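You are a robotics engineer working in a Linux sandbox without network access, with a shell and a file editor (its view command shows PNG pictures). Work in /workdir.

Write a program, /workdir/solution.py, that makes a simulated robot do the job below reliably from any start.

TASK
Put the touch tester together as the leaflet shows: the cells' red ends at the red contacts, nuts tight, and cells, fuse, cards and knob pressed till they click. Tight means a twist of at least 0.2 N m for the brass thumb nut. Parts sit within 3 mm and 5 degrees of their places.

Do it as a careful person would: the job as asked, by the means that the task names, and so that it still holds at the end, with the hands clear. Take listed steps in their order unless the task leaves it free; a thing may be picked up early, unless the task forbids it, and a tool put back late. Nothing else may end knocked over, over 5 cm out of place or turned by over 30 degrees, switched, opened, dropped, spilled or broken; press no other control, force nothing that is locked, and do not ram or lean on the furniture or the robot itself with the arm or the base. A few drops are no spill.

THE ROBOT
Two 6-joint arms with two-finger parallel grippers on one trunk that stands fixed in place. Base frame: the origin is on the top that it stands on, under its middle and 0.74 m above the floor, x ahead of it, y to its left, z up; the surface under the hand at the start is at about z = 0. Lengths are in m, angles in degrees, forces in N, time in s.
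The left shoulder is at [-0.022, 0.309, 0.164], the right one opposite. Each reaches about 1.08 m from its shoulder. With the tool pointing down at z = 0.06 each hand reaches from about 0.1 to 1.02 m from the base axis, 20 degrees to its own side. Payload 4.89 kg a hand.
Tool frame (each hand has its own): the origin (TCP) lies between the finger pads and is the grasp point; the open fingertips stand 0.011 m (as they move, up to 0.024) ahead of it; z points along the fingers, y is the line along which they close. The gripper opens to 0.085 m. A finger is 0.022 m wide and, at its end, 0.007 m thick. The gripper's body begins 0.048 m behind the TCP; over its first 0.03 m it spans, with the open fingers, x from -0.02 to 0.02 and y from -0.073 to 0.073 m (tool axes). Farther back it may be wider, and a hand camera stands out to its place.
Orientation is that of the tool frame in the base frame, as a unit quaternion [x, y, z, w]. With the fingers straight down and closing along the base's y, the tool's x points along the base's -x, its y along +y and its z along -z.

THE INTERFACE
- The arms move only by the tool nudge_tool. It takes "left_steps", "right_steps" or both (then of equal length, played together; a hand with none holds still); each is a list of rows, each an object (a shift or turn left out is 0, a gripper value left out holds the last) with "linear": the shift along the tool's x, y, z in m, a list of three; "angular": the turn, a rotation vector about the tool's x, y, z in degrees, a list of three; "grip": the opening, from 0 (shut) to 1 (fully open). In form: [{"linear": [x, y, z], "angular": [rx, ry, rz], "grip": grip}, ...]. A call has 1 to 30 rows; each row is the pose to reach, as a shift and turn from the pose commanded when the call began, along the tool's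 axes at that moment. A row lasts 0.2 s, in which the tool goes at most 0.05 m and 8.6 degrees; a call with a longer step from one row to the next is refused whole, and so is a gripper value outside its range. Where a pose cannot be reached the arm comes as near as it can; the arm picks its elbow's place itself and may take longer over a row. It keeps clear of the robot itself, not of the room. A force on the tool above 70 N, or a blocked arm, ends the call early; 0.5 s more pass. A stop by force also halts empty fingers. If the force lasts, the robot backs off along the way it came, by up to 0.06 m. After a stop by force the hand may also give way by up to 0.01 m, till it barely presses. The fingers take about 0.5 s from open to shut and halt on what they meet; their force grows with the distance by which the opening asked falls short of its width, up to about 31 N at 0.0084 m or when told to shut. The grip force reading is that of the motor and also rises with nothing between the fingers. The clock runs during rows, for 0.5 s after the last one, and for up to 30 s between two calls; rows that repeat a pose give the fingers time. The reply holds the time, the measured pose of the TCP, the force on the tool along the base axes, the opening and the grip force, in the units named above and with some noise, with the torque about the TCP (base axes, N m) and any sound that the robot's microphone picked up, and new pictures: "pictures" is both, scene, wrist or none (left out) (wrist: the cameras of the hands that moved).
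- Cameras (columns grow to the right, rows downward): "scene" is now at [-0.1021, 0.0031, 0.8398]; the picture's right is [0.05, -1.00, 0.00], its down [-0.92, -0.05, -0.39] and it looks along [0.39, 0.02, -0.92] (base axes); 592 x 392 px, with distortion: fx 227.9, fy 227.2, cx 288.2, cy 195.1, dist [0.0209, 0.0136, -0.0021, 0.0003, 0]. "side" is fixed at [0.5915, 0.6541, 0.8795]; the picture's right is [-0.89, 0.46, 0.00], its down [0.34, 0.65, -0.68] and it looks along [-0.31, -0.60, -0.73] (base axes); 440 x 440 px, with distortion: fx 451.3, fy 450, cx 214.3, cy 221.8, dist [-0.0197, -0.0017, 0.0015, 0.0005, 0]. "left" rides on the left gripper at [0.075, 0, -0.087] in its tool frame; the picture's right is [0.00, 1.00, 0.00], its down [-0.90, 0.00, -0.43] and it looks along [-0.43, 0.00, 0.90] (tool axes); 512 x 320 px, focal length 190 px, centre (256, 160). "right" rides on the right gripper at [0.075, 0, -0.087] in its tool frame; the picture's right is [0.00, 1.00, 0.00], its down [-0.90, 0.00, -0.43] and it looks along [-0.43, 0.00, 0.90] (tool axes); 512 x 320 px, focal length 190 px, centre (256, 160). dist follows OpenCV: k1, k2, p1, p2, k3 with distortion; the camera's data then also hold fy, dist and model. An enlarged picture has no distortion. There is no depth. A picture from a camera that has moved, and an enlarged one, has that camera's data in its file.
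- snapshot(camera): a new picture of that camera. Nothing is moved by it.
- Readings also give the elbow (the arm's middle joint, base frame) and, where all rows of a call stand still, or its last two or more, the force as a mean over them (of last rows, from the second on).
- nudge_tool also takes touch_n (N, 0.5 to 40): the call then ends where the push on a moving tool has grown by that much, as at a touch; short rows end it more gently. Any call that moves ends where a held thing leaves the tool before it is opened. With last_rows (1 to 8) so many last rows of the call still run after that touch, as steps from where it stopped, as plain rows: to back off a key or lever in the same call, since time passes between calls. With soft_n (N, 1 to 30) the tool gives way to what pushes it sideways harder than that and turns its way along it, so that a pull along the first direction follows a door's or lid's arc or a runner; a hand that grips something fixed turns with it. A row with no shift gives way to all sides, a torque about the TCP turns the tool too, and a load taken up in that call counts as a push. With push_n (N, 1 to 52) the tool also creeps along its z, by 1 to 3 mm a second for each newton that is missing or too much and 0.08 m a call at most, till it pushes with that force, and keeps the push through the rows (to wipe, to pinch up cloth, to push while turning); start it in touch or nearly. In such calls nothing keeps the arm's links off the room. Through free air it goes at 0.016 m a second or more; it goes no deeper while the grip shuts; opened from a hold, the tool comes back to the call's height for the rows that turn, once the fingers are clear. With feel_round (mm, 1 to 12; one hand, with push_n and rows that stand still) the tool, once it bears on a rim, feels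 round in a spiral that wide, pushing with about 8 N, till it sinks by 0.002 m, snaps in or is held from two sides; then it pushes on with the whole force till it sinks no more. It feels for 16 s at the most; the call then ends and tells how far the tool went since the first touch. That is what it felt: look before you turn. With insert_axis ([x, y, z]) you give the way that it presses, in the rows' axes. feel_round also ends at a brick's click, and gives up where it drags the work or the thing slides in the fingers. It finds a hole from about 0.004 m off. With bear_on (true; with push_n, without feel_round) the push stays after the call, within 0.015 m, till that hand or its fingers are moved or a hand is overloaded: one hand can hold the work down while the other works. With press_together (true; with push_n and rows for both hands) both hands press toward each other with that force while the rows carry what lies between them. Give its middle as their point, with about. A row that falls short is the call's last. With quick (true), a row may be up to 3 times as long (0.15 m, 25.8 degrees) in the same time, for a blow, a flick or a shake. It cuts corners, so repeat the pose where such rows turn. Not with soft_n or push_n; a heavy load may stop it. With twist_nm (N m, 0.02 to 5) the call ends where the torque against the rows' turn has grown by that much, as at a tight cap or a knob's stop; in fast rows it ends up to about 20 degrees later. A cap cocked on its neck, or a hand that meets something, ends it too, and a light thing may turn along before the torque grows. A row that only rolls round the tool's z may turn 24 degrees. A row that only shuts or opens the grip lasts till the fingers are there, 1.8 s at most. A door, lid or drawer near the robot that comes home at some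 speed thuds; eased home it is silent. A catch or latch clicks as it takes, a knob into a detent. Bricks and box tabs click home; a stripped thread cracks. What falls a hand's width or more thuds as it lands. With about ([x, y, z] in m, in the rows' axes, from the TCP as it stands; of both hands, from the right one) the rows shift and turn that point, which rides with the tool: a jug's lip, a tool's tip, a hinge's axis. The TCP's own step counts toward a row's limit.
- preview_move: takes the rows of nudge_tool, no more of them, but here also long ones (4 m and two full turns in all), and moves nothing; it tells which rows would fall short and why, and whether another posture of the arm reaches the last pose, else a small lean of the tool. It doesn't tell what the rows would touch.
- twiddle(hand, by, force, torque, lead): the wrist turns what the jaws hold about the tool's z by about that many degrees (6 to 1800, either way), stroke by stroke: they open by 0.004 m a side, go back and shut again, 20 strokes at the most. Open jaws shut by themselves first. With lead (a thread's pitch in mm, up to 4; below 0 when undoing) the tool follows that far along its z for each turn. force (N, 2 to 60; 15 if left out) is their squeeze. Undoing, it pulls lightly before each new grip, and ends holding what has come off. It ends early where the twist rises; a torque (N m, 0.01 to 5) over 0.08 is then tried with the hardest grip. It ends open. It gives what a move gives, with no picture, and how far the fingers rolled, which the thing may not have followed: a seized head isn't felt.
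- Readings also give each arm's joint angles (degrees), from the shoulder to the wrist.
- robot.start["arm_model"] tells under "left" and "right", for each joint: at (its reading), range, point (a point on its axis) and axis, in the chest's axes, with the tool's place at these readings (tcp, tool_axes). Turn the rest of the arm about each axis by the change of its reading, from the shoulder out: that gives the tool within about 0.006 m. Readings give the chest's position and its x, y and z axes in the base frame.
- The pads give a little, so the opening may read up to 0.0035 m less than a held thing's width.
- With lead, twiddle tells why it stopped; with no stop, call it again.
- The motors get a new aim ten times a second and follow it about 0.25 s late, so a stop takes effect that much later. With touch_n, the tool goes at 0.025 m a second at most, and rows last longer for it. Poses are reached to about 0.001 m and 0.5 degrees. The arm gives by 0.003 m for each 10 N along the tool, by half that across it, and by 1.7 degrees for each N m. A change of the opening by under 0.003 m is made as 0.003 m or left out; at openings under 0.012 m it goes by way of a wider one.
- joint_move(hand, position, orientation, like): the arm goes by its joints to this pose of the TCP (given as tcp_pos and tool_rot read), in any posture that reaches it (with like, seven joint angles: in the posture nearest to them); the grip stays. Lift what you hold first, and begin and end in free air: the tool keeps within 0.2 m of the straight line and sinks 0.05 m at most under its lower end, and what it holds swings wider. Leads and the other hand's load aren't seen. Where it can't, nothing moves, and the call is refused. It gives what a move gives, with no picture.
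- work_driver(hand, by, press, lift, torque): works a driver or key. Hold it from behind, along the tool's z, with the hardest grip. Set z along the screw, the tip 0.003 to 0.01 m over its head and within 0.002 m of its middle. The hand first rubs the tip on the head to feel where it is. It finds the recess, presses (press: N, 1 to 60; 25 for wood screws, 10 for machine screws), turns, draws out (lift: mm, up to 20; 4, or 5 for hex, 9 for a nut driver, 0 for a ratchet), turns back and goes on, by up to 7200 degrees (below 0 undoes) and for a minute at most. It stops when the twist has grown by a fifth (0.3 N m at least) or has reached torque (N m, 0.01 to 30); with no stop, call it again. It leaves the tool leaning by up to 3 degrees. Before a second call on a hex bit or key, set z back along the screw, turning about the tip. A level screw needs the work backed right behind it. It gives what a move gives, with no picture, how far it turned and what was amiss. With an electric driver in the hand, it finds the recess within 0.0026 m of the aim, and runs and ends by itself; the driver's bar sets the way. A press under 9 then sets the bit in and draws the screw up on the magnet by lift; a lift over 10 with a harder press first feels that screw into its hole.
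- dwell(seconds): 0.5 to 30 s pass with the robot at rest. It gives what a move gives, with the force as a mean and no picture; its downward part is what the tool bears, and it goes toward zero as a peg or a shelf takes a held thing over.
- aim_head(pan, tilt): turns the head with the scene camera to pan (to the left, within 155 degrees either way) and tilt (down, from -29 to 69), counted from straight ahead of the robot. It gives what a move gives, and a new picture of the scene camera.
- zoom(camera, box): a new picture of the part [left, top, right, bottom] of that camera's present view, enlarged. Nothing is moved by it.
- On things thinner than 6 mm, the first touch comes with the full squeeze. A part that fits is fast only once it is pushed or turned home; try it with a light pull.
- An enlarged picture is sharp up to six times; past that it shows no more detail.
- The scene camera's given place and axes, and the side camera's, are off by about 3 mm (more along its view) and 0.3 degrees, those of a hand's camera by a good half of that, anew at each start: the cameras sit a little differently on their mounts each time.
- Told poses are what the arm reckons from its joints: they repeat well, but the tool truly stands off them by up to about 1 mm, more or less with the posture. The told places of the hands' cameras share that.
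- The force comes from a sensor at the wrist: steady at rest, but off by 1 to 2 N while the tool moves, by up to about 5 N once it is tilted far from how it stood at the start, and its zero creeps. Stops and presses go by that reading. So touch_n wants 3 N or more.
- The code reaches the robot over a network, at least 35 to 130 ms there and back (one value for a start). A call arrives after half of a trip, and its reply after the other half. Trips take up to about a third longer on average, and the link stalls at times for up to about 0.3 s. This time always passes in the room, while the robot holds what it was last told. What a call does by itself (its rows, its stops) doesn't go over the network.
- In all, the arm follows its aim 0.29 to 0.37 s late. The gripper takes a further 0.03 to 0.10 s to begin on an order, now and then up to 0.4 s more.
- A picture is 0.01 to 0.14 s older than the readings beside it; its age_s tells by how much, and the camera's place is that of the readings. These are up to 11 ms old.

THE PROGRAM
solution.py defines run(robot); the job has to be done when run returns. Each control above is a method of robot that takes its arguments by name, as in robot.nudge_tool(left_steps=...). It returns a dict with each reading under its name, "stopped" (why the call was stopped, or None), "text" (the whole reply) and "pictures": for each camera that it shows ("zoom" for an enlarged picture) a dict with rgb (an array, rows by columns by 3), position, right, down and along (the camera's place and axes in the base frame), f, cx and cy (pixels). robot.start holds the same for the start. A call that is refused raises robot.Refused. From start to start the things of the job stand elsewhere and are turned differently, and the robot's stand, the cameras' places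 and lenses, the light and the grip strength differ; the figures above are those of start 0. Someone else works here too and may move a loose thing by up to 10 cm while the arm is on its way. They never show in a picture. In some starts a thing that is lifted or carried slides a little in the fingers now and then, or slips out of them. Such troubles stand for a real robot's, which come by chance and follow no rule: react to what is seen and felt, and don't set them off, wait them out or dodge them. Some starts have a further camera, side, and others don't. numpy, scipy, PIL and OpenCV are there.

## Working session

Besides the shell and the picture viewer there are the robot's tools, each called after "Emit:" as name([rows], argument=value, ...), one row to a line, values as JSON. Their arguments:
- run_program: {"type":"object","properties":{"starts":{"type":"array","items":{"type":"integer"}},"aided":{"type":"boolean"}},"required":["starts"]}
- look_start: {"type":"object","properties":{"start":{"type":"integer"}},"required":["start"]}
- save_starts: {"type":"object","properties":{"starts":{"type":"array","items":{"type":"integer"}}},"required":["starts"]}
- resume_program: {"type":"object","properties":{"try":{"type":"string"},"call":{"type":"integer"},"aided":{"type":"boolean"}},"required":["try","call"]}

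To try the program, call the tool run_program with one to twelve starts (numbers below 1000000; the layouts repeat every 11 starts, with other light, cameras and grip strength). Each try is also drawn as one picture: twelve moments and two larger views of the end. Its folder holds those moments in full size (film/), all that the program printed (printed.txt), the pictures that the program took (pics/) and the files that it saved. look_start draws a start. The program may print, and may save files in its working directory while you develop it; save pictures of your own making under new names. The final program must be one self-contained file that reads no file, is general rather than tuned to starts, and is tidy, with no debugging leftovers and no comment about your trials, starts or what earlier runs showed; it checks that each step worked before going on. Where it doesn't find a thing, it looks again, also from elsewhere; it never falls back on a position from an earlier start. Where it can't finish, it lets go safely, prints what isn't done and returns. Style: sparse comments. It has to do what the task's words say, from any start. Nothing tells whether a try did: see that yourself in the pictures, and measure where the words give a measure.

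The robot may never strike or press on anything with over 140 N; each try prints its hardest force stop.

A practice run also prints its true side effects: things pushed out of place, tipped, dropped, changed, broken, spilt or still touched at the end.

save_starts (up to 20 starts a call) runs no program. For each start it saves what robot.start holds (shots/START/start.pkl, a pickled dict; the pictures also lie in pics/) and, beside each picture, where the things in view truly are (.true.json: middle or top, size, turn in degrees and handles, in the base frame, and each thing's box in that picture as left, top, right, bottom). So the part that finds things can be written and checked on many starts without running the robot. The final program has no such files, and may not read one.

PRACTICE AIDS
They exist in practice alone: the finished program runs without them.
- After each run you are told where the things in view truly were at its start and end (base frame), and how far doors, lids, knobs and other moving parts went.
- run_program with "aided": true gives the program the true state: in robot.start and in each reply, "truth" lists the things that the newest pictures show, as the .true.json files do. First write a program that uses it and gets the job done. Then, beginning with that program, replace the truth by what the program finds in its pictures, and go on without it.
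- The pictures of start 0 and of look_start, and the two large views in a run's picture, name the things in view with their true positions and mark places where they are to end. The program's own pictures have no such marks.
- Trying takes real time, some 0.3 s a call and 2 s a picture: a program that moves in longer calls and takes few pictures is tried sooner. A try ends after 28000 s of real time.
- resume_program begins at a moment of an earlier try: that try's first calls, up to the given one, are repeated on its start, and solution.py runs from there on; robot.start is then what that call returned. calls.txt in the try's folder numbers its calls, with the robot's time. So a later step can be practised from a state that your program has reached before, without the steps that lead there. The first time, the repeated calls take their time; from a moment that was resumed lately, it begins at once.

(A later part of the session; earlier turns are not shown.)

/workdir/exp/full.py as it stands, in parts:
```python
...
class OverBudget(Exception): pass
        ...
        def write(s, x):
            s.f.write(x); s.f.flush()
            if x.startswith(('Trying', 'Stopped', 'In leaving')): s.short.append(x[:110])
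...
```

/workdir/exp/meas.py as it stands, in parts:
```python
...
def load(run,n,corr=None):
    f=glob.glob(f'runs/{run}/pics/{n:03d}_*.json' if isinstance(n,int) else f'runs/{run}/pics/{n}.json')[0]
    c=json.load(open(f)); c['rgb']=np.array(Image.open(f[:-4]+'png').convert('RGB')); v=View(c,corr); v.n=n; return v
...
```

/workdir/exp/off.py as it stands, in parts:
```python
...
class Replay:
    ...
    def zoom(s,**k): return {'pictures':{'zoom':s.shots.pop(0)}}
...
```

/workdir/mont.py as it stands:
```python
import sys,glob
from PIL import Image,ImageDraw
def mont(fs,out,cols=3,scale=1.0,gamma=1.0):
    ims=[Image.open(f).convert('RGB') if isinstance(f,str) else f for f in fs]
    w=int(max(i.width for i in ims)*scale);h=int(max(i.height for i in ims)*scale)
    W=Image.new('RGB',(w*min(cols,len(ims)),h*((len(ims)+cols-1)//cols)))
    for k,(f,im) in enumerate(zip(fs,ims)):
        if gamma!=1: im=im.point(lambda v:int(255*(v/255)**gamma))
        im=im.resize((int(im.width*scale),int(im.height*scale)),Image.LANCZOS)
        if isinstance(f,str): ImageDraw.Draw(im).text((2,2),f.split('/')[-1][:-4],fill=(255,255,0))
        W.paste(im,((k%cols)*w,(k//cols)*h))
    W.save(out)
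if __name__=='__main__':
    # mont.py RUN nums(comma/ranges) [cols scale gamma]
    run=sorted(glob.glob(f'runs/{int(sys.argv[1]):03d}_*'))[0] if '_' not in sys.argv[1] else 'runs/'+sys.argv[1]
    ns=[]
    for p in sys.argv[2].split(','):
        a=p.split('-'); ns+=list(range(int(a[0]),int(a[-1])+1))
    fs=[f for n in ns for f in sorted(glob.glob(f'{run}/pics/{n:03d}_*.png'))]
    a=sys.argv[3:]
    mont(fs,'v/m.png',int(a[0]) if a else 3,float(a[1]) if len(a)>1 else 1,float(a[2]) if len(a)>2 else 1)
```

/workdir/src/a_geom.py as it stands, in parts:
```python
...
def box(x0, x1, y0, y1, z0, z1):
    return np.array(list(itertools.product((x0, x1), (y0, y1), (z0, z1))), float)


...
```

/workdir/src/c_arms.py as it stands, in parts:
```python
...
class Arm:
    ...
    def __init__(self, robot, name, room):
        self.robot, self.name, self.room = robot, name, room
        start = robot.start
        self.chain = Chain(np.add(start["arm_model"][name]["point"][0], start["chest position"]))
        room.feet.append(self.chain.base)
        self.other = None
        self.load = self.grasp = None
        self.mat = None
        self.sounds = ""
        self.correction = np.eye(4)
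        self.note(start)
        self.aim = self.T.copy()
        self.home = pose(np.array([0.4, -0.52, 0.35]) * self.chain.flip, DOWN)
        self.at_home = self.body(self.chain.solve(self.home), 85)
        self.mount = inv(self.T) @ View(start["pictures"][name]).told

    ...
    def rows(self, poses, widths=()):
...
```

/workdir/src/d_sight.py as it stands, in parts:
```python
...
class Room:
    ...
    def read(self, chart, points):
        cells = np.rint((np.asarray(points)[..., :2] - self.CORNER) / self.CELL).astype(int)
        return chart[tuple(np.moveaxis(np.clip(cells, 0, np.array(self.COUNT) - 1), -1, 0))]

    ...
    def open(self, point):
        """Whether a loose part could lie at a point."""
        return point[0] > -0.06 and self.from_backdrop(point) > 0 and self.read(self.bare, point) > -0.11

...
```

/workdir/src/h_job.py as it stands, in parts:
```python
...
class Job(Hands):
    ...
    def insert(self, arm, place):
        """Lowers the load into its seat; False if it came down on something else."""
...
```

View /workdir/runs/046_start110/film.png

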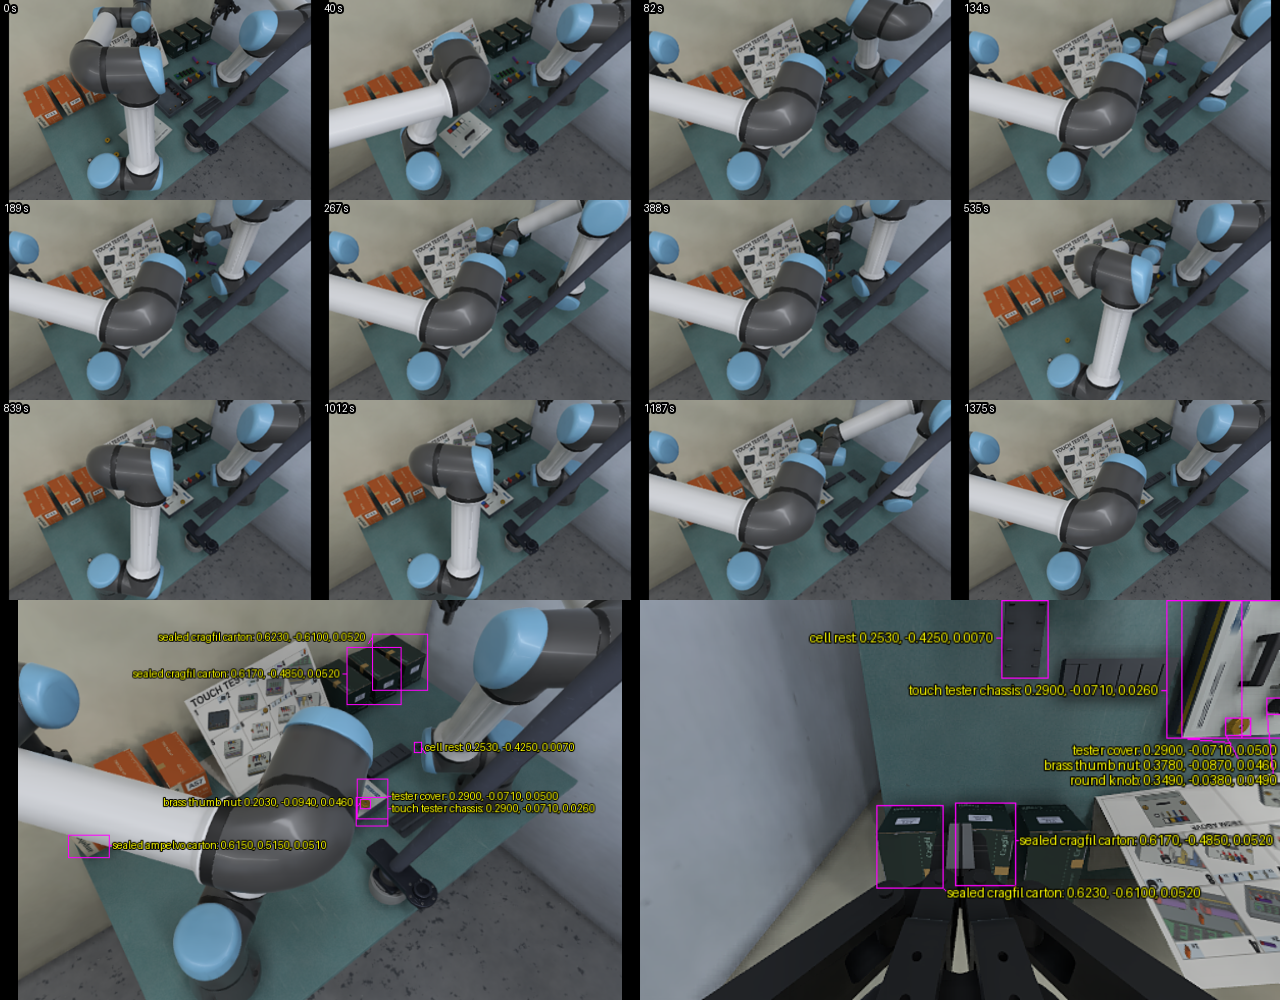

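```bash
cd /workdir && ls runs/046_start110 runs/046_start110/film; ls runs/046_start110/pics | wc -l; ls runs/046_start110/pics | tail -5; tail -5 runs/046_start110/calls.txt | cut -c1-400; cat pic.py ev.py | head -80
```

```text
runs/046_start110:
calls.txt
film
film.png
pics
printed.txt
solution.py

runs/046_start110/film:
00_0s.png
01_40s.png
02_82s.png
03_134s.png
04_189s.png
05_267s.png
06_388s.png
07_535s.png
08_839s.png
09_1012s.png
10_1187s.png
11_1375s.png
410
811_zoom.png
821_zoom.json
821_zoom.png
832_zoom.json
832_zoom.png
784 1368.5 s dwell
785 1369.5 s dwell
786 1369.6 s preview_move
787 1373.7 s nudge_tool
788 1374.8 s nudge_tool
# pic.py RUN from to [cols scale gamma] : montage of the zoom pictures taken between two call numbers
import sys,glob
from mont import mont
run=glob.glob('/workdir/runs/'+sys.argv[1])[0]
calls=[l.split() for l in open(run+'/calls.txt')]
z=[int(c[0]) for c in calls if c[-1]=='zoom']
p=sorted(glob.glob(run+'/pics/*zoom.png'),key=lambda f:int(f.split('/')[-1].split('_')[0]))
fs=[(a,f) for a,f in zip(z,p) if int(sys.argv[2])<=a<=int(sys.argv[3])]
print([a for a,_ in fs]); a=sys.argv[4:]
mont([f for _,f in fs],'/workdir/v/m.png',int(a[0]) if a else 3,float(a[1]) if len(a)>1 else 0.8,float(a[2]) if len(a)>2 else 0.8)
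# ev.py RUN from to [cols scale] : overlays of the recorded fits between two calls -> v/m.png
exec(open('/workdir/exp/off.py').read())
run=sys.argv[1]; ims=[]; best={}
for e in events(run):
    if int(sys.argv[2])<=e['n']<=int(sys.argv[3]):
        r=e['r'] if e['f']!='locate' else (e['r'][0][::-1] if e['r'] else (None,0))
        key=(e['n'],e['by'],e['f'],str(e['a'][1]))
        if key not in best or r[1]>best[key][1][1]: best[key]=(e,r)
for key,(e,(T,s)) in best.items():
    a=args(run,e); shape=a[1].shape if isinstance(a[1],Kind) else a[1]
    print(*key,round(s,2),T is not None and ps(T))
    for v in a[0][:3]:
        im=overlay(v,[(shape,T)] if T is not None else []); im=cv2.resize(im,(512,320),interpolation=cv2.INTER_AREA) if im.shape[1]>512 else im
        cv2.putText(im,f"{e['n']} {e['by']} {s:.2f}",(3,14),0,0.5,(255,255,0)); ims.append(im)
show(ims,int(sys.argv[4]) if len(sys.argv)>4 else 3,float(sys.argv[5]) if len(sys.argv)>5 else 1)
```

```bash
cd /workdir && cat mont.py; cat src/h_job.py
```

```text
import sys,glob
from PIL import Image,ImageDraw
def mont(fs,out,cols=3,scale=1.0,gamma=1.0):
    ims=[Image.open(f).convert('RGB') if isinstance(f,str) else f for f in fs]
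    w=int(max(i.width for i in ims)*scale);h=int(max(i.height for i in ims)*scale)
    W=Image.new('RGB',(w*min(cols,len(ims)),h*((len(ims)+cols-1)//cols)))
    for k,(f,im) in enumerate(zip(fs,ims)):
        if gamma!=1: im=im.point(lambda v:int(255*(v/255)**gamma))
        im=im.resize((int(im.width*scale),int(im.height*scale)),Image.LANCZOS)
        if isinstance(f,str): ImageDraw.Draw(im).text((2,2),f.split('/')[-1][:-4],fill=(255,255,0))
        W.paste(im,((k%cols)*w,(k//cols)*h))
    W.save(out)
if __name__=='__main__':
    # mont.py RUN nums(comma/ranges) [cols scale gamma]
    run=sorted(glob.glob(f'runs/{int(sys.argv[1]):03d}_*'))[0] if '_' not in sys.argv[1] else 'runs/'+sys.argv[1]
    ns=[]
    for p in sys.argv[2].split(','):
        a=p.split('-'); ns+=list(range(int(a[0]),int(a[-1])+1))
    fs=[f for n in ns for f in sorted(glob.glob(f'{run}/pics/{n:03d}_*.png'))]
    a=sys.argv[3:]
    mont(fs,'v/m.png',int(a[0]) if a else 3,float(a[1]) if len(a)>1 else 1,float(a[2]) if len(a)>2 else 1)


# ---------------------------------------------------------------- the assembly

STEPS = [("board", BOARD_SEAT), *[("cell", at(x, y, 21)) for x, y in CELL_BAYS], ("fuse", at(0, -52, 10)),
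         ("cover", COVER_SEAT), *[("nut", at(x, y, DECK)) for x, y in STUDS],
         *[(colour + " card", at(x, 30, 20)) for colour, x in zip(CARD_COLOURS, SLOTS)], ("knob", at(*SHAFT, 41))]
STEPS.append(STEPS[8])  # the knob may rock the board, so a middle card is pressed once more
ROUNDS = 16
TWIST, LEAST_TWIST = 0.3, 0.24


class Job(Hands):
    def __init__(self, robot):
        super().__init__(robot)
        self.chassis = self.worker = None
        self.unsure, self.pending = False, list(STEPS)

    def members(self):
        return [self.chassis] + [thing for thing in self.room.things if thing.seat is not None]

    def face(self):
        """The part by which the tester is recognised."""
        return next((thing for thing in self.members() if thing.kind.name == "cover"), self.chassis)

    def move_tester(self, T):
        change = T @ inv(self.face().T)
        for thing in self.members():
            thing.T = change @ thing.T

    def planner(self, thing, seat):
        return Planner(self.arms, thing, self.chassis.T @ seat, self.tried)

    def fetch(self, thing, seat):
        """Returns the arm that holds the part ready, or None if it was only moved for a better grip."""
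        # The cartons do not stand in line, so the fingers may feel their way closer to them if nothing else will do.
        self.room.margin = 0.008 - 0.01 * min(2, self.tried["plan"])
        plan = self.planner(thing, seat).best()
        if plan is None:
            thing.doubts += 1
            self.tried["plan"] += 1
            raise Setback(f"the {thing.kind.name} cannot be gripped where it lies")
        if plan.slide is not None:
            self.slide(plan.arm, thing, plan.grip, plan.slide)
            return None
        self.take(plan.arm, thing, plan.grip, plan.take)
        if plan.staging:
            self.lay_down(plan.arm, itertools.chain([plan.put], self.planner(thing, seat).berths(plan.arm, plan.grip)))
            return None
        if plan.meeting:
            self.pass_on(plan.arm, plan.meeting)
            return plan.arm.other
        return plan.arm

    def regard(self, arm, thing, seat, *subjects):
        """A picture of a part's seat and the tester round it."""
        points = apply(self.chassis.T @ seat, thing.kind.shape.middle * (1, 1, 0) + ring(0, 0, thing.kind.reach + 0.035, 0, 8))
        return self.behold(arm, points, self.chassis, self.face(), *subjects)

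    def register(self, views):
        """Sees exactly where the tester stands."""
        face = self.face()
        level = shifted(face.T, -EZ * self.chassis.T[2, 3])
        starts = [(face.T, 0.05)] if len(views) < 2 else [(level, 1.0), (level, 0.05)]
        fits = [fit(views, face.kind.shape, T, (3, 3, rise, 0.1, 0.1, 1), width) for T, rise in starts for width in (4, 9)]
        T, score = max(fits, key=lambda f: f[1] * (abs(f[0][2, 3] - level[2, 3]) < 1.3 * MM))
        if score < 0.35:
            self.unsure = True
            raise Setback("the tester is no longer where it was")
        self.move_tester(T)

    def find_tester(self):
        face, rest = self.face(), [t for t in self.room.things if t not in self.members()]
        for _ in range(3):
            arm = self.nearer(face.middle)[0]
            views = self.close_views(arm, face.middle, 0.27, arm.overview)
            for mark, T in locate(views, face.kind, rest, lambda p: math.dist(p[:2], face.middle[:2]) < 0.25, 2)[:1]:
                if mark > 0.2:
                    self.move_tester(flat(T[:3, 3] * (1, 1, 0) + EZ * face.T[2, 3], heading(T[:3, 0])))
                    self.room.add(self.chassis, views)
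                    self.unsure = False
                    return
            self.move_tester(self.search(face.kind, None, rest))
        raise Impasse("the tester cannot be made out")

    def aim_at(self, arm, way, seat):
        """Brings the load over the tester and looks past it at its seat."""
        thing, views = arm.load[0], []
        how, level = fitting(thing), frame(-EZ, way.T[:3, 0])
        for aside in (*how.asides, (0, 0)):
            spot = shifted(way.T, EZ * how.hover + level[:, :2] @ aside * MM)
            if len(views) < 2 and arm.go(spot):
                still_held(arm)
                views.append(self.regard(arm, thing, seat))
        if not views:
            raise Setback(f"there is no way to the seat of the {thing.kind.name}")
        self.register(views)
        if thing.kind.name in PIN_ENDS:
            T, score = fit(views, PIN_ENDS[thing.kind.name], self.chassis.T @ seat, (1.5, 1.5, 0.5, 0, 0, 0), 5)
            return inv(self.chassis.T) @ T if score > 0.4 and gap(T, self.chassis.T @ seat)[0] < 2 * MM else seat
        return seat

    def insert(self, arm, place):
        """Lowers the load into its seat; False if it came down on something else."""
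        thing = arm.load[0]
        how = fitting(thing)
        if not arm.go(shifted(place @ inv(arm.load[1]), EZ * how.hover)):
            raise Setback(f"there is no way to the seat of the {thing.kind.name}")
        arm.line(shifted(arm.aim, EZ * min(0.0, how.entry + 0.02 - how.hover)), 0.008, hold=1)
        self.gauge(arm)
        goal, arm.sounds = place @ inv(arm.load[1]), ""
        aim = arm.sink(goal, how.entry + np.array([0.014, 0.009, 0.004]))
        arm.line(shifted(aim, -EZ * 0.004), 0.0015, hold=1, touch_n=how.push)
        if how.inside < arm.T[2, 3] - goal[2, 3] < how.entry + 0.004 and arm.grasp.holds(arm):
            arm.play([arm.aim] * 4, push_n=how.push + 2, feel_round=3, insert_axis=(-arm.aim[2, :3]).tolist())
        still_held(arm)
        if arm.T[2, 3] - goal[2, 3] > how.inside:
            arm.line(shifted(arm.aim, EZ * (goal[2, 3] + how.hover - arm.aim[2, 3])), 0.006)
            return False
        return True

    def deliver(self, arm, seat):
        """Puts the load into its seat and lets go, or else lays it down again."""
        thing = arm.load[0]
        self.use(arm)
        for _ in range(3):
            way = arm.grasp.sound and self.planner(thing, seat).put(arm, arm.grasp)
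            if not way:
                break
            turn = pose(R=(inv(self.chassis.T @ seat) @ way.part)[:3, :3])
            exact = self.aim_at(arm, way, seat)
            if self.insert(arm, self.chassis.T @ exact @ turn):
                self.let_go(arm, way.opening)
                thing.seat, thing.T, thing.caught = seat, self.chassis.T @ exact, "snap" in arm.sounds
                arm.line(shifted(arm.aim, EZ * 0.035), 0.008)
                self.worker = arm
                return thing
        self.lay_down(arm, self.planner(thing, seat).berths(arm, arm.grasp))
        raise Setback(f"the {thing.kind.name} would not go into its seat")

    def observe(self, thing, views):
        """Where a part stands, as a pose in its seat's frame; None if it is not seen there."""
        kind = thing.kind
        screens = [[s for s in view.screens if s[1] is not thing.T] for view in views]
        if thing is not self.face():
            self.register(views)
        for view, others in zip(views, screens):
            view.screens = others + [(t.kind.shape, t.T) for t in {self.face()} - {thing}]
        seat, aside = self.chassis.T @ thing.seat, 2.0 if len(views) > 1 else 0.6
        T, score = max((refine(views, kind, shifted(seat, EZ * z), (aside, aside, 5, 2, 2, 5), 1.5 * MM)
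                        for z in (0.0, fitting(thing).inside * 0.7)), key=lambda f: f[1])
        return inv(seat) @ T if score > 0.25 and shows(views, kind, T) else None

    def sits(self, thing, seat):
        """Whether a part stands in its seat, if not yet all the way down."""
        how, place = fitting(thing), inv(self.chassis.T @ seat) @ thing.T
        if thing.caught:
            return np.linalg.norm(place[:3, 3]) < 0.02
        turned = min(gap(place, turn)[1] for turn in how.turns) if thing.kind.axis is None else \
            angle(place[:3, :3] @ thing.kind.axis, thing.kind.axis)
        return np.linalg.norm(place[:2, 3]) < 3 * MM and -3 * MM < place[2, 3] < how.inside + 1 * MM and \
            turned < min(8, 200 * MM / thing.kind.reach)

    def doubt(self, thing):
        """Takes a part for loose again, to be looked at first."""
        thing.seat, thing.doubts = None, -2
        raise Setback(f"the {thing.kind.name} does not seem to sit in its seat")

    def press(self, thing):
        """Presses a part home with shut fingers until it has clicked."""
        how, name = fitting(thing), thing.kind.name
        options = [(way.cost + grip.cost + 30 * (arm is not self.worker), arm, shifted(way.T, -EZ * 2 * MM))
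                   for grip in grips((EY, [-EZ], (0, 0, how.top / MM + 2), 0, 0, 0), tilts=(0, 15, -15, 28))
                   for arm in self.arms if (way := reach(arm, thing, grip, thing.T @ turns(EZ, range(0, 360, 15)), 0.04, True))]
        for _, arm, goal in sorted(options, key=lambda o: o[0])[:6]:
            self.use(arm).fingers(0)
            if arm.go(shifted(goal, EZ * 0.04), [goal]):
                break
        else:
            raise Setback(f"there is no way to press the {name}")
        self.worker, arm.sounds, goal = arm, "", inv(thing.T) @ goal
        self.register([self.regard(arm, thing, thing.seat)])
        goal = thing.T @ goal
        aim = arm.sink(goal, (0.028, 0.02))

        def feel_top():
            arm.line(shifted(aim, -EZ * 0.005), 0.001, hold=1, touch_n=4)
            return arm.T[2, 3] - goal[2, 3]

        height = feel_top()
        standing = -3.5 * MM < height < how.inside + 3 * MM
        for firm in (False, True, True) if standing else ():
            arm.line(shifted(aim, -EZ * 0.016), 0.002, touch_n=40)
            if firm:
                arm.play([arm.aim] * 12, push_n=52)
            thing.caught |= "snap" in arm.sounds
            arm.line(shifted(aim, EZ * (arm.T[2, 3] - goal[2, 3] + 0.006)), 0.005)
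            height = feel_top()
            if thing.caught and height < 1.8 * MM:
                break
        arm.line(shifted(aim, EZ * 0.04), 0.008)
        if not standing or height < -3.5 * MM:
            thing.misses += height < 0
            self.doubt(thing)
        if height > 2.2 * MM and not thing.caught:
            thing.balky = True
            self.doubt(thing)
        if height > 2.2 * MM:
            raise Setback(f"the {name} is not all the way home")

    def sweeps(self, thing):
        """Arms, upright tool poses on a nut's axis and the degrees that they can roll from there, the best first."""
        centre = apply(self.chassis.T @ thing.seat, (0, 0, (4 + tip(25.4)) * MM))
        poses = pose(centre, DOWN) @ turns(EZ, range(0, 360, 15))
        options = []
        for arm in self.arms:
            q = arm.chain.solve(poses)
            if np.isfinite(q).all():
                gaps = np.minimum(arm.own_gaps(q, 40, None, arm.other.at_home) + 0.004,
                                  arm.room_gaps(q, 40, skip=self.members(), pads=False) - 0.008)
                gaps[~within_limits(q)] = -1
                for start, stroke in itertools.product(range(24), (10, 6, 3)):
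                    window = np.arange(start - 3, start + stroke + 3) % 24
                    if gaps[window].min() > 0 and np.abs(np.diff(q[window, 5])).max() < 20:
                        worth = stroke + 100 * min(gaps[window].min(), 0.03) + 3 * (arm is self.worker)
                        options.append((worth - 0.002 * abs(q[window, 5].mean()), arm, poses[start], 15 * stroke))
        return [option[1:] for option in sorted(options, key=lambda o: -o[0])]

    def tighten(self, thing):
        """Runs a nut down its stud and tightens it."""
        for arm, start, stroke in self.sweeps(thing)[:8]:
            self.use(arm).fingers(36)
            if arm.go(shifted(start, EZ * 0.035), [start]):
                break
        else:
            raise Setback("there is no room to turn the nut")
        self.worker, start = arm, inv(self.chassis.T) @ start
        turn, twist, stops = 900 if stroke == 150 else stroke, TWIST, 0
        for turned in range(0, 10800, turn):
            views = []
            for roll in (min(stroke, 90), 0):
                arm.roll_to(shifted(self.chassis.T @ start, EZ * 0.035) @ pose(R=rot(EZ * roll)))
                views.append(self.regard(arm, thing, thing.seat))
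            place = self.observe(thing, views)
            if place is None:
                self.doubt(thing)
            thing.caught |= turned > 0 and place[2, 3] < 4.5 * MM
            # A nut that is upside down drops right down its stud, and one that is askew stays on top.
            if not thing.caught and (place[2, 3] < -2.7 * MM or turned >= 2700):
                thing.balky = True
                self.doubt(thing)
            stops *= place[2, 3] < 3.2 * MM
            if stops > 1:
                return
            goal = shifted(self.chassis.T @ start, self.chassis.T[:3, :3] @ np.clip(place[:3, 3], (-1, -1, 0), (1, 1, 0.007)))
            arm.line(arm.sink(goal, (0.025, 0.018)), 0.004, hold=1, touch_n=6)
            if "rose to the torque" in arm.call("twiddle", hand=arm.name, by=turn, torque=twist, lead=1.0)["text"]:
                stops += 1
            elif stops or turned >= 2700:  # the pads slip on the knurl
                twist = max(LEAST_TWIST, twist - 0.03 * turn / 900)
            arm.aim = arm.T.copy()
            arm.line(shifted(arm.aim, EZ * 0.03), 0.008, widths=[36])
        raise Impasse("the nut does not come tight on the cover")

    def finish(self, thing):
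        if fitting(thing).top:
            self.press(thing)
        elif thing.kind.name == "nut":
            self.tighten(thing)
        elif self.worker:
            place = self.observe(thing, [self.regard(self.worker, thing, thing.seat)])
            if place is None or np.linalg.norm(place[:3, 3]) > 2.8 * MM or gap(place, np.eye(4))[1] > 2.5:
                self.doubt(thing)

    def recover(self):
        """Notes what has left the fingers or shifted between them."""
        for arm in self.arms:
            arm.pause()
            if arm.load and arm.width <= 0.5:
                thing, held = arm.load
                self.last_seen[thing.kind.name] = apply(arm.T @ held, thing.kind.shape.middle)
                arm.load = None
            elif arm.load and not arm.grasp.holds(arm):
                arm.grasp = arm.grasp.askew(arm.width)

    def place(self, name, seat):
        """Gets a part into its seat and returns it; None if it has only been brought nearer to that."""
        arm = next((a for a in self.arms if a.load), None)
        if arm is None:
            thing = self.find(name, [shifted(self.chassis.T @ seat, EZ * z) for z in (0.002, 0.006)])
            if self.sits(thing, seat) and not thing.balky:
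                thing.seat, thing.T, self.worker = seat, self.chassis.T @ seat, None
                return thing
            arm = self.fetch(thing, seat)
        return arm and self.deliver(arm, seat)

    def install(self, name, seat):
        self.tried.clear()
        for _ in range(ROUNDS):
            try:
                if self.unsure:
                    self.find_tester()
                thing = next((t for t in self.room.things if t.seat is seat), None) or self.place(name, seat)
                if thing:
                    return self.finish(thing)
            except Setback as setback:
                print(f"Trying again: {setback}.")
                self.recover()
        raise Impasse(f"the {name} could not be fitted")

    def assemble(self):
        self.prepare()
        self.survey()
        self.chassis = self.find("chassis")
        while self.pending:
            self.install(*self.pending[0])
            self.pending.pop(0)

    def withdraw(self):
        """Lets go of anything still held and takes both hands away."""
        self.recover()
        for arm in self.arms * 2:
            try:
                if arm.load:
                    self.lay_down(arm, self.planner(arm.load[0], np.eye(4)).berths(arm, arm.grasp))
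                self.park(arm)
            except Setback as setback:
                print(f"In leaving: {setback}.")
                self.recover()


def run(robot):
    job = Job(robot)
    try:
        job.assemble()
    except (Impasse, Setback, robot.Refused) as trouble:
        print(f"Stopped: {trouble}. Not fitted: {', '.join(name for name, _ in job.pending)}.")
    job.withdraw()
```

```bash
cd /workdir && cat runs/046_start110/pics/832_zoom.json; cat > exp/check.py <<'E'
# check.py RUN "start x y yaw; ..." : top views of the cell bay before the cover and of the finished top
import sys,glob,json,numpy as np,cv2
run=sys.argv[1]; rows=[]
def top(f,x,y,yaw,z,box,s):
    c=json.load(open(f[:-3]+'json')); im=cv2.imread(f)
    u,v=np.meshgrid(np.arange(box[0],box[2],1/s),np.arange(box[3],box[1],-1/s))
    a=np.radians(yaw); P=np.stack([x+(u*np.cos(a)-v*np.sin(a))/1e3,y+(u*np.sin(a)+v*np.cos(a))/1e3,0*u+z],-1)-c['position']
    d=P@np.array(c['along']); U=c['f']*(P@np.array(c['right']))/d+c['cx']; V=c['f']*(P@np.array(c['down']))/d+c['cy']
    U[d<0.02]=-9
    return cv2.remap(im,U.astype('f4'),V.astype('f4'),cv2.INTER_LINEAR), c['f']/max(np.median(d),1e-3), (U>0)&(U<im.shape[1])&(V>0)&(V<im.shape[0])
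for item in sys.argv[2].split(';'):
    st,x,y,yaw=item.split(); x,y,yaw=float(x),float(y),float(yaw)
    d=glob.glob(f'/workdir/runs/{run}_start{st}')[0]
    fs=sorted(glob.glob(d+'/pics/*zoom.png'),key=lambda f:int(f.split('/')[-1].split('_')[0]))
    sc=[]
    for f in fs:
        im,res,ok=top(f,x,y,yaw,0.026,(-80,-62,80,-42),0.5); b,g,r=[im[...,i].astype(float) for i in range(3)]
        m=(b>1.25*g+4)&(r>1.1*g); sc.append((min(m[:,:30].mean(),m[:,50:].mean()),ok[:,30:50].mean()))
    best=max(s for s,_ in sc); k=[i for i,(s,o) in enumerate(sc) if s>0.5*best and o>0.95]
    a=[top(fs[i],x,y,yaw,0.025,(-95,-75,95,-25),2.2)[0] for i in k[-int(sys.argv[3]) if len(sys.argv)>3 else -2:][:2]]
    a=np.vstack(a+[a[0]*0]*(2-len(a)))
    b=[top(f,x,y,yaw,0.045,(-100,-35,100,65),2.2)[0][:a.shape[0]] for f in fs[-2:]]
    row=np.hstack([a]+b); row=(255*(row/255)**0.75).astype('u1'); cv2.putText(row,st,(3,16),0,0.6,(0,255,255),2); rows.append(row)
for i in range(0,len(rows),6): cv2.imwrite(f'/workdir/v/c{i//6}.png',np.vstack(rows[i:i+6]))
E
python exp/check.py 046 "107 .228 .041 -11;108 .256 .157 81;109 .262 -.18 -93;110 .29 -.071 2;111 .217 .007 -18;112 .307 .059 -82;113 .298 .011 -91;114 .306 -.055 178;115 .174 -.154 -166;116 .296 -.054 -99;117 .217 .143 -84;118 .228 .04 -11"
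```

```text
{"position": [0.2261, 0.0204, 0.2138], "right": [0.8469, 0.5317, 0.0034], "down": [0.4815, -0.7696, 0.4195], "along": [0.2256, -0.3537, -0.9078], "f": 532.3, "cx": 251.4, "cy": 213.1, "age_s": 0.044}Traceback (most recent call last):
  File "/workdir/exp/check.py", line 21, in <module>
    a=np.vstack(a+[a[0]*0]*(2-len(a)))
                   ~^^^
IndexError: list index out of range
```

```bash
cd /workdir && grep -n "cell" src/b_partskinds.py | head; python - <<'E'
import glob,sys
sys.path.insert(0,'.')
from mont import mont
fs=sorted(glob.glob('runs/046_start110/pics/*zoom.png'),key=lambda f:int(f.split('/')[-1].split('_')[0]))
print(len(fs))
mont(fs[40:100],'v/m.png',10,0.27,0.8)
E
```

```text
99:    Kind("cell", CELL, [(PURPLE, [(-6, 0, 0)], (350, 1700))],
101:         leaning(9, 32, (0, -10, 10)), core=(PURPLE | RED, cell_piece(-32.5, 31.7)), axis=EX),
201
```

View /workdir/v/m.png

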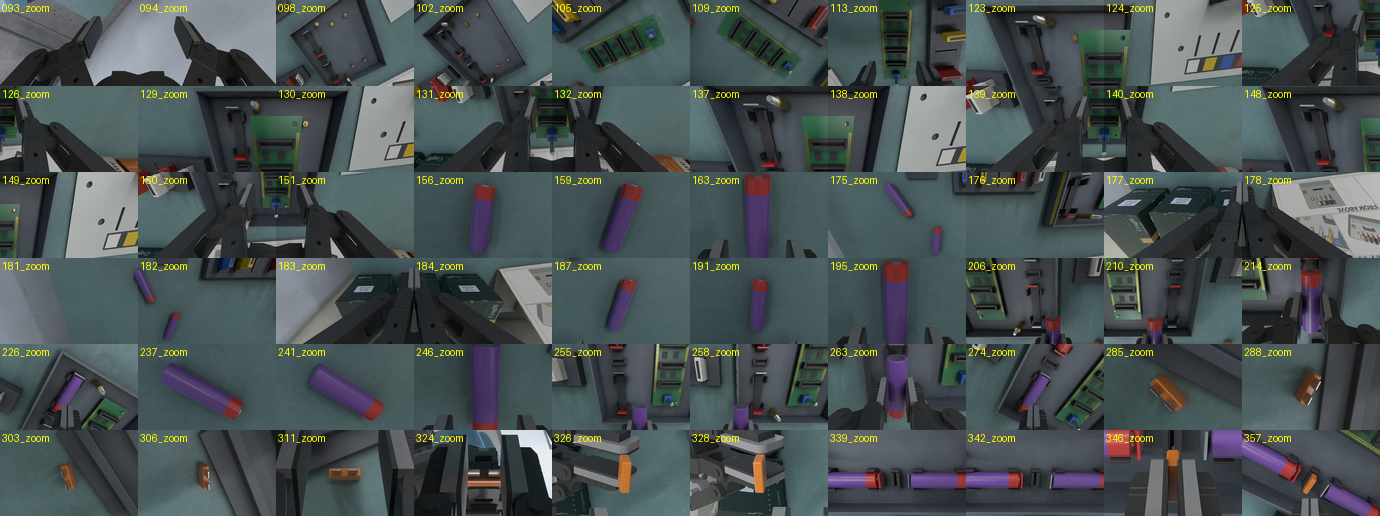

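```bash
cd /workdir && python - <<'E'
s=open('exp/check.py').read()
a=s.index("        im,res,ok=top(f,x,y,yaw,0.026"); b=s.index("    b=[top(f")
s=s[:a]+'''        im,res,ok=top(f,x,y,yaw,0.026,(-50,-60,50,-44),0.5); h=cv2.cvtColor(im,cv2.COLOR_BGR2HSV)
        m=(h[...,0]>122)&(h[...,0]<150)&(h[...,1]>90)&(h[...,2]>30); sc.append((min(m[:,:18].mean(),m[:,32:].mean()),ok[:,20:30].mean()))
    k=[i for i,(s,o) in enumerate(sc) if s>0.08 and o>0.95]
    print(st,[fs[i].split('/')[-1][:3] for i in k])
    a=[top(fs[i],x,y,yaw,0.025,(-95,-75,95,-25),2.2)[0] for i in k[:1]+k[-1:]] or [np.zeros((110,418,3),'u1')]*2
    a=np.vstack(a)
'''+s[b:]
open('exp/check.py','w').write(s)
E
python exp/check.py 046 "107 .228 .041 -11;108 .256 .157 81;109 .262 -.18 -93;110 .29 -.071 2;111 .217 .007 -18;112 .307 .059 -82;113 .298 .011 -91;114 .306 -.055 178;115 .174 -.154 -166;116 .296 -.054 -99;117 .217 .143 -84;118 .228 .04 -11"
```

```text
107 ['246', '294', '297', '301', '313']
108 ['259', '319', '322', '336']
109 []
110 ['339', '342', '357']
111 ['270', '319', '322', '338']
112 ['246', '296', '299', '314']
113 ['242', '289', '292', '307']
114 ['291', '303', '352', '355', '359', '371']
115 ['266', '313', '317', '332']
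116 ['229', '240', '286', '289', '304']
117 ['232', '332', '335', '350']
118 ['244', '291', '294', '309']
```

View /workdir/v/c0.png

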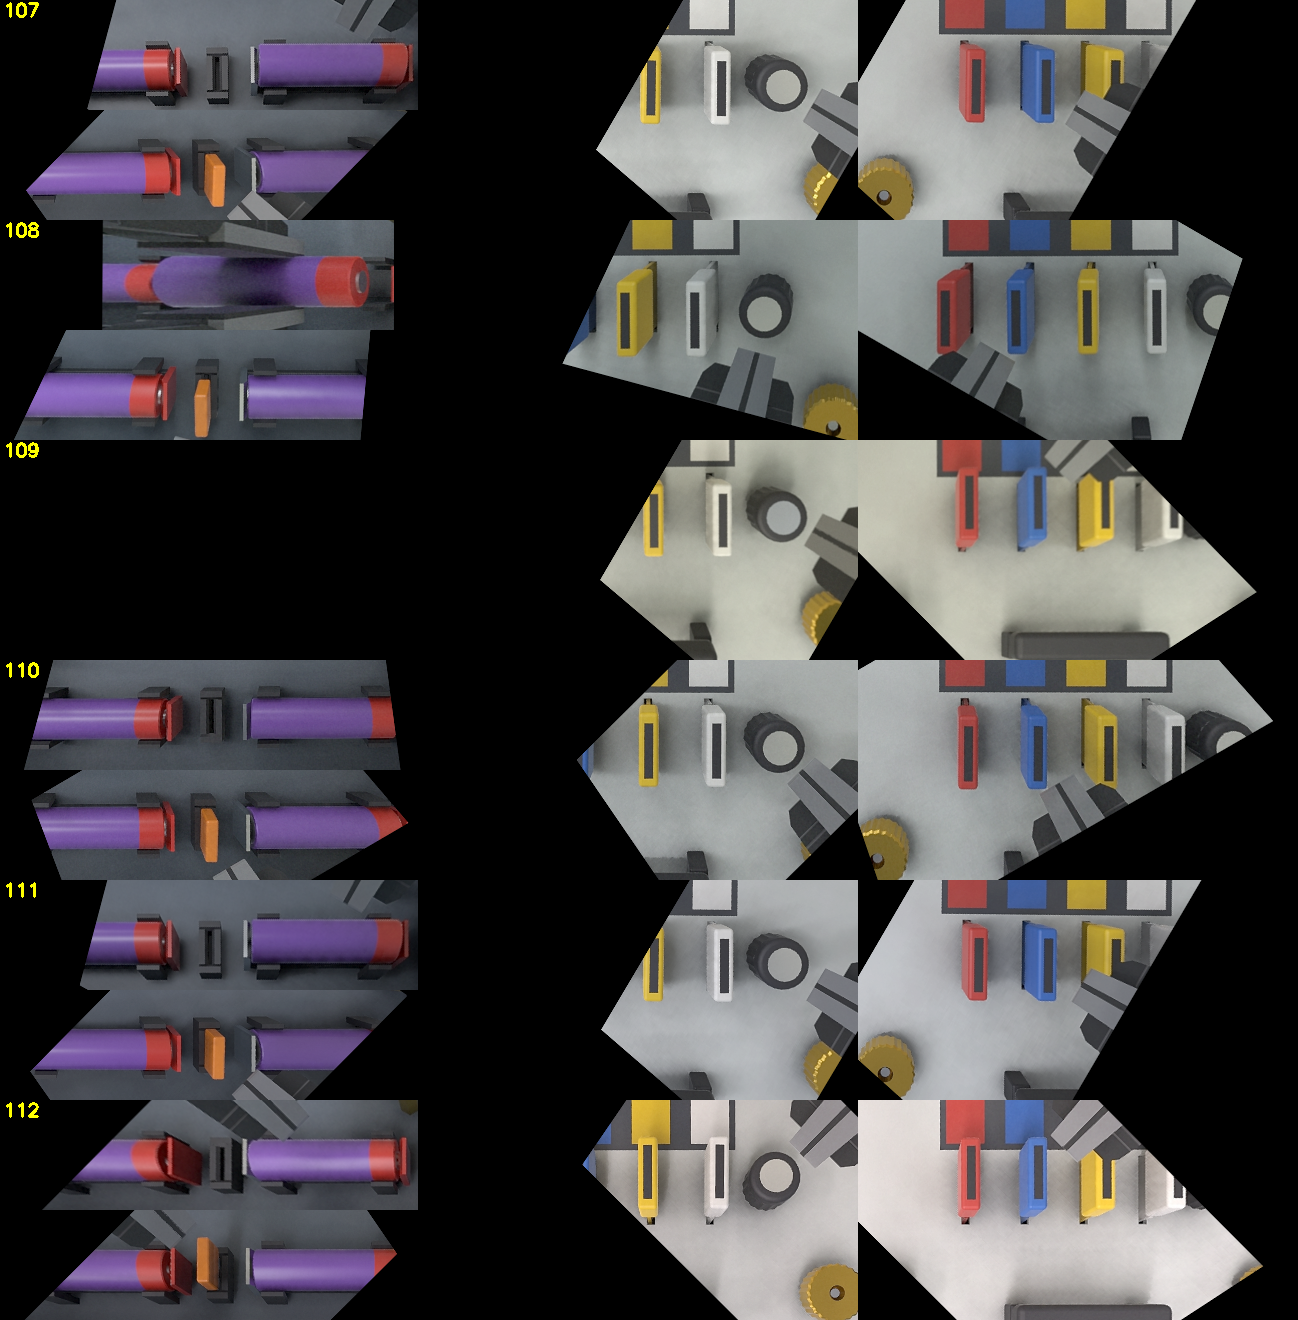

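View /workdir/v/c1.png

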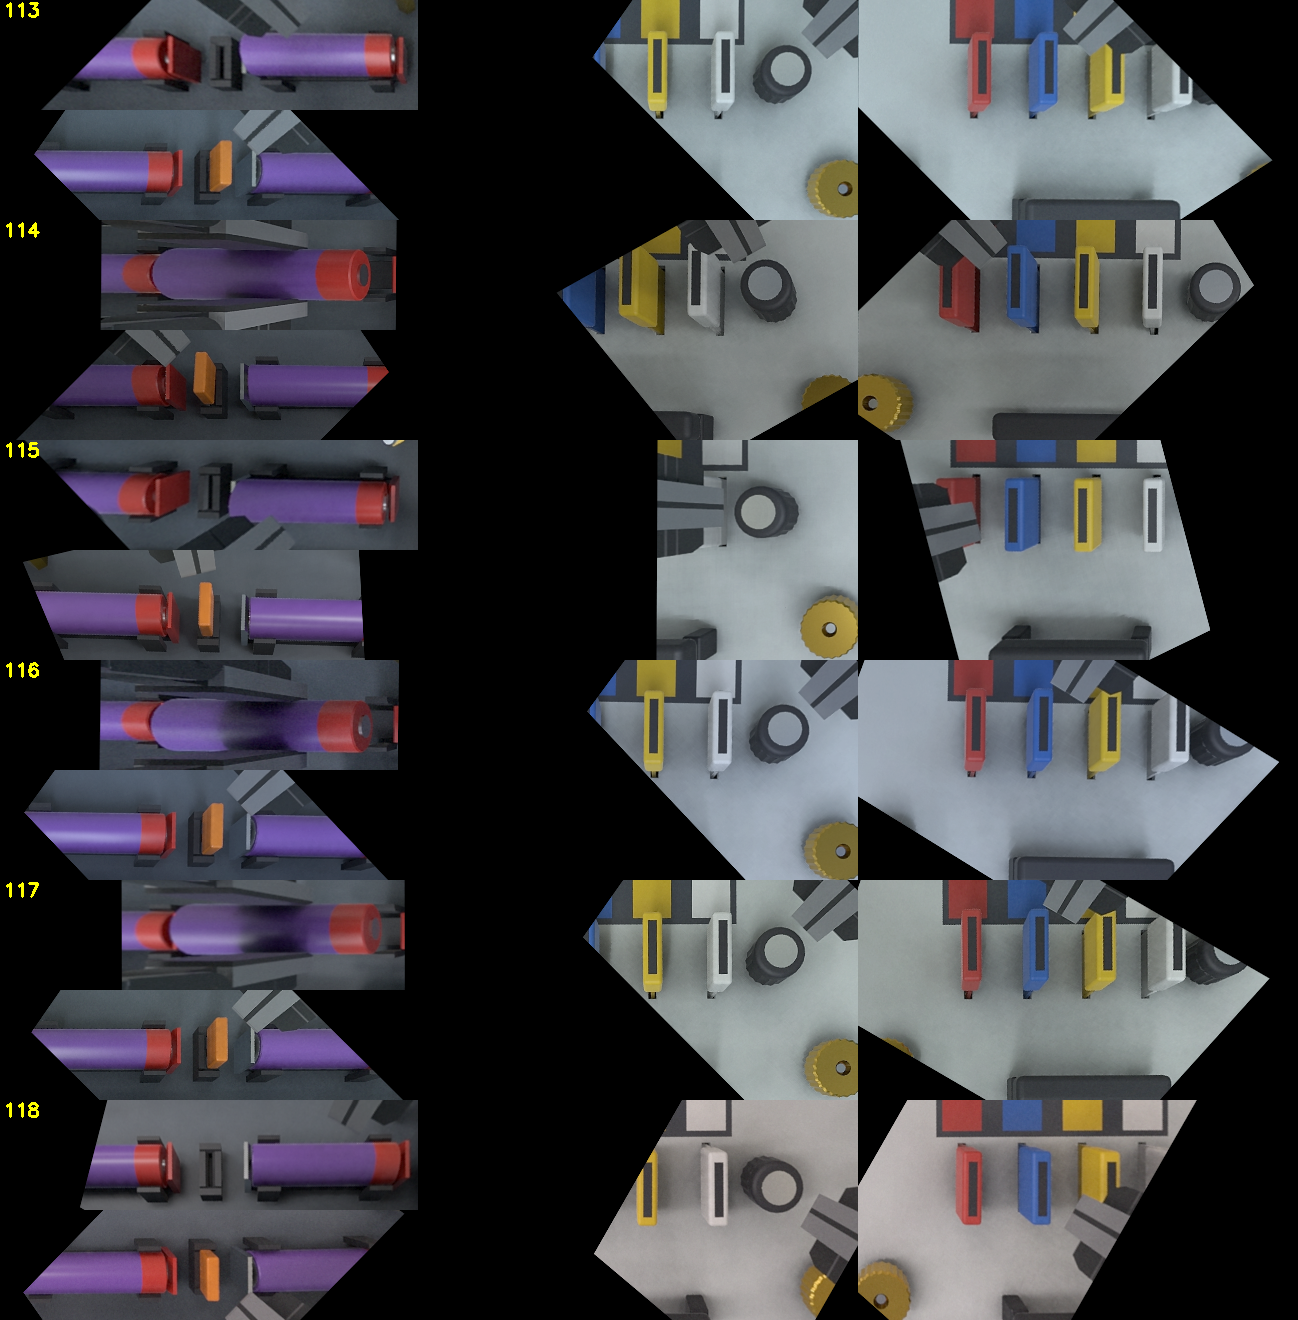

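```bash
cd /workdir && python exp/check.py 046 "109 .295 -.161 -94"; python - <<'E'
import glob,sys
sys.path.insert(0,'.')
from mont import mont
fs=sorted(glob.glob('runs/046_start109/pics/*zoom.png'),key=lambda f:int(f.split('/')[-1].split('_')[0]))
print(len(fs))
mont(fs[-80:],'v/m.png',10,0.27,0.8)
E
```

```text
109 ['256', '266', '318', '321', '335']
198
```

View /workdir/v/m.png

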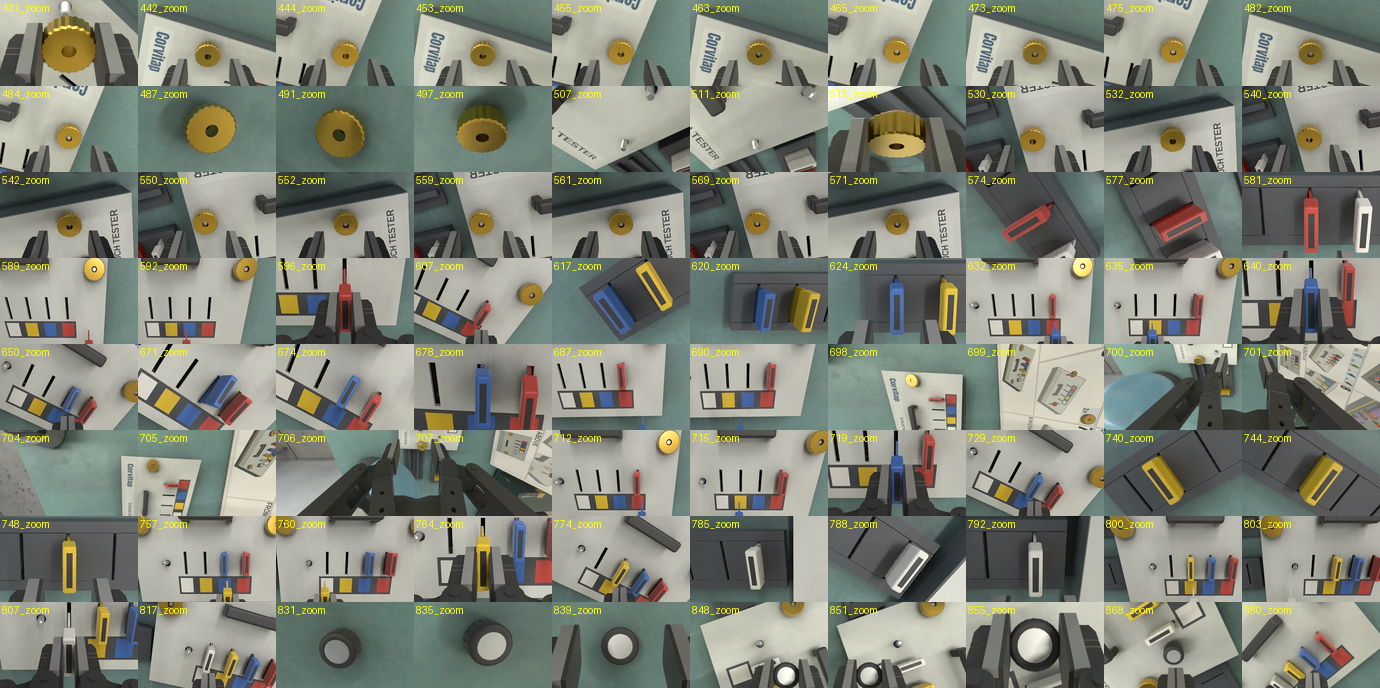

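View /workdir/v/c0.png

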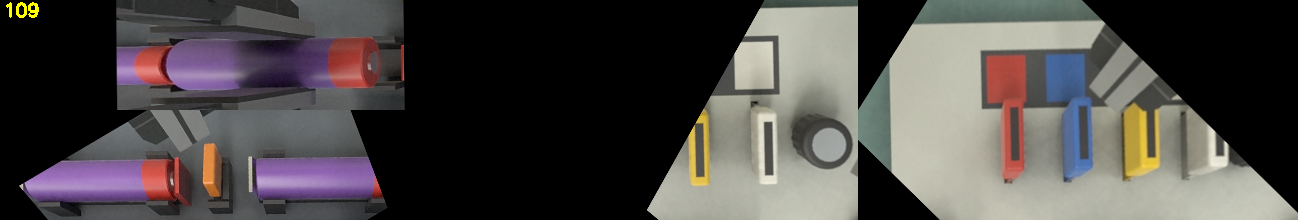

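```bash
cd /workdir && python mont.py 046_start109 640,650,671,674,678,687 3 0.9 0.8 && python - <<'E'
import glob
calls=[l.split() for l in open('runs/046_start109/calls.txt')]
z=[c for c in calls if c[-1]=='zoom']
p=sorted(glob.glob('runs/046_start109/pics/*zoom.png'),key=lambda f:int(f.split('/')[-1].split('_')[0]))
m={int(c[0]):f.split('/')[-1] for c,f in zip(z,p)}
a=[k for k,v in m.items() if v.startswith('640')][0]
for c in calls:
    if a-2<=int(c[0])<a+52: print(*c,m.get(int(c[0]),''))
E
```

```text
587 1104.8 s nudge_tool 
588 1106.1 s nudge_tool 
589 1106.1 s zoom 640_zoom.png
590 1107.7 s nudge_tool 
591 1108.8 s nudge_tool 
592 1109.8 s nudge_tool 
593 1113.6 s nudge_tool 
594 1115.2 s nudge_tool 
595 1116.8 s nudge_tool 
596 1118.6 s nudge_tool 
597 1118.6 s preview_move 
598 1120.7 s nudge_tool 
599 1120.7 s zoom 650_zoom.png
600 1122.1 s nudge_tool 
601 1123.3 s nudge_tool 
602 1127.3 s nudge_tool 
603 1129.8 s nudge_tool 
604 1130.9 s nudge_tool 
605 1133.1 s nudge_tool 
606 1135.5 s nudge_tool 
607 1138.6 s nudge_tool 
608 1139.6 s nudge_tool 
609 1140.3 s nudge_tool 
610 1142.8 s nudge_tool 
611 1145.8 s nudge_tool 
612 1146.8 s nudge_tool 
613 1148.2 s nudge_tool 
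614 1149.8 s nudge_tool 
615 1150.8 s dwell 
616 1151.9 s dwell 
617 1152.0 s preview_move 
618 1153.2 s nudge_tool 
619 1154.3 s nudge_tool 
620 1154.3 s zoom 671_zoom.png
621 1154.5 s preview_move 
622 1155.9 s nudge_tool 
623 1155.9 s zoom 674_zoom.png
624 1161.5 s nudge_tool 
625 1161.5 s preview_move 
626 1163.8 s nudge_tool 
627 1163.8 s zoom 678_zoom.png
628 1165.0 s nudge_tool 
629 1166.2 s nudge_tool 
630 1168.9 s nudge_tool 
631 1170.5 s nudge_tool 
632 1173.6 s nudge_tool 
633 1173.7 s preview_move 
634 1175.8 s nudge_tool 
635 1175.8 s zoom 687_zoom.png
636 1175.9 s preview_move 
637 1177.3 s nudge_tool 
638 1177.3 s zoom 690_zoom.png
639 1178.7 s dwell 
640 1179.8 s dwell 
```

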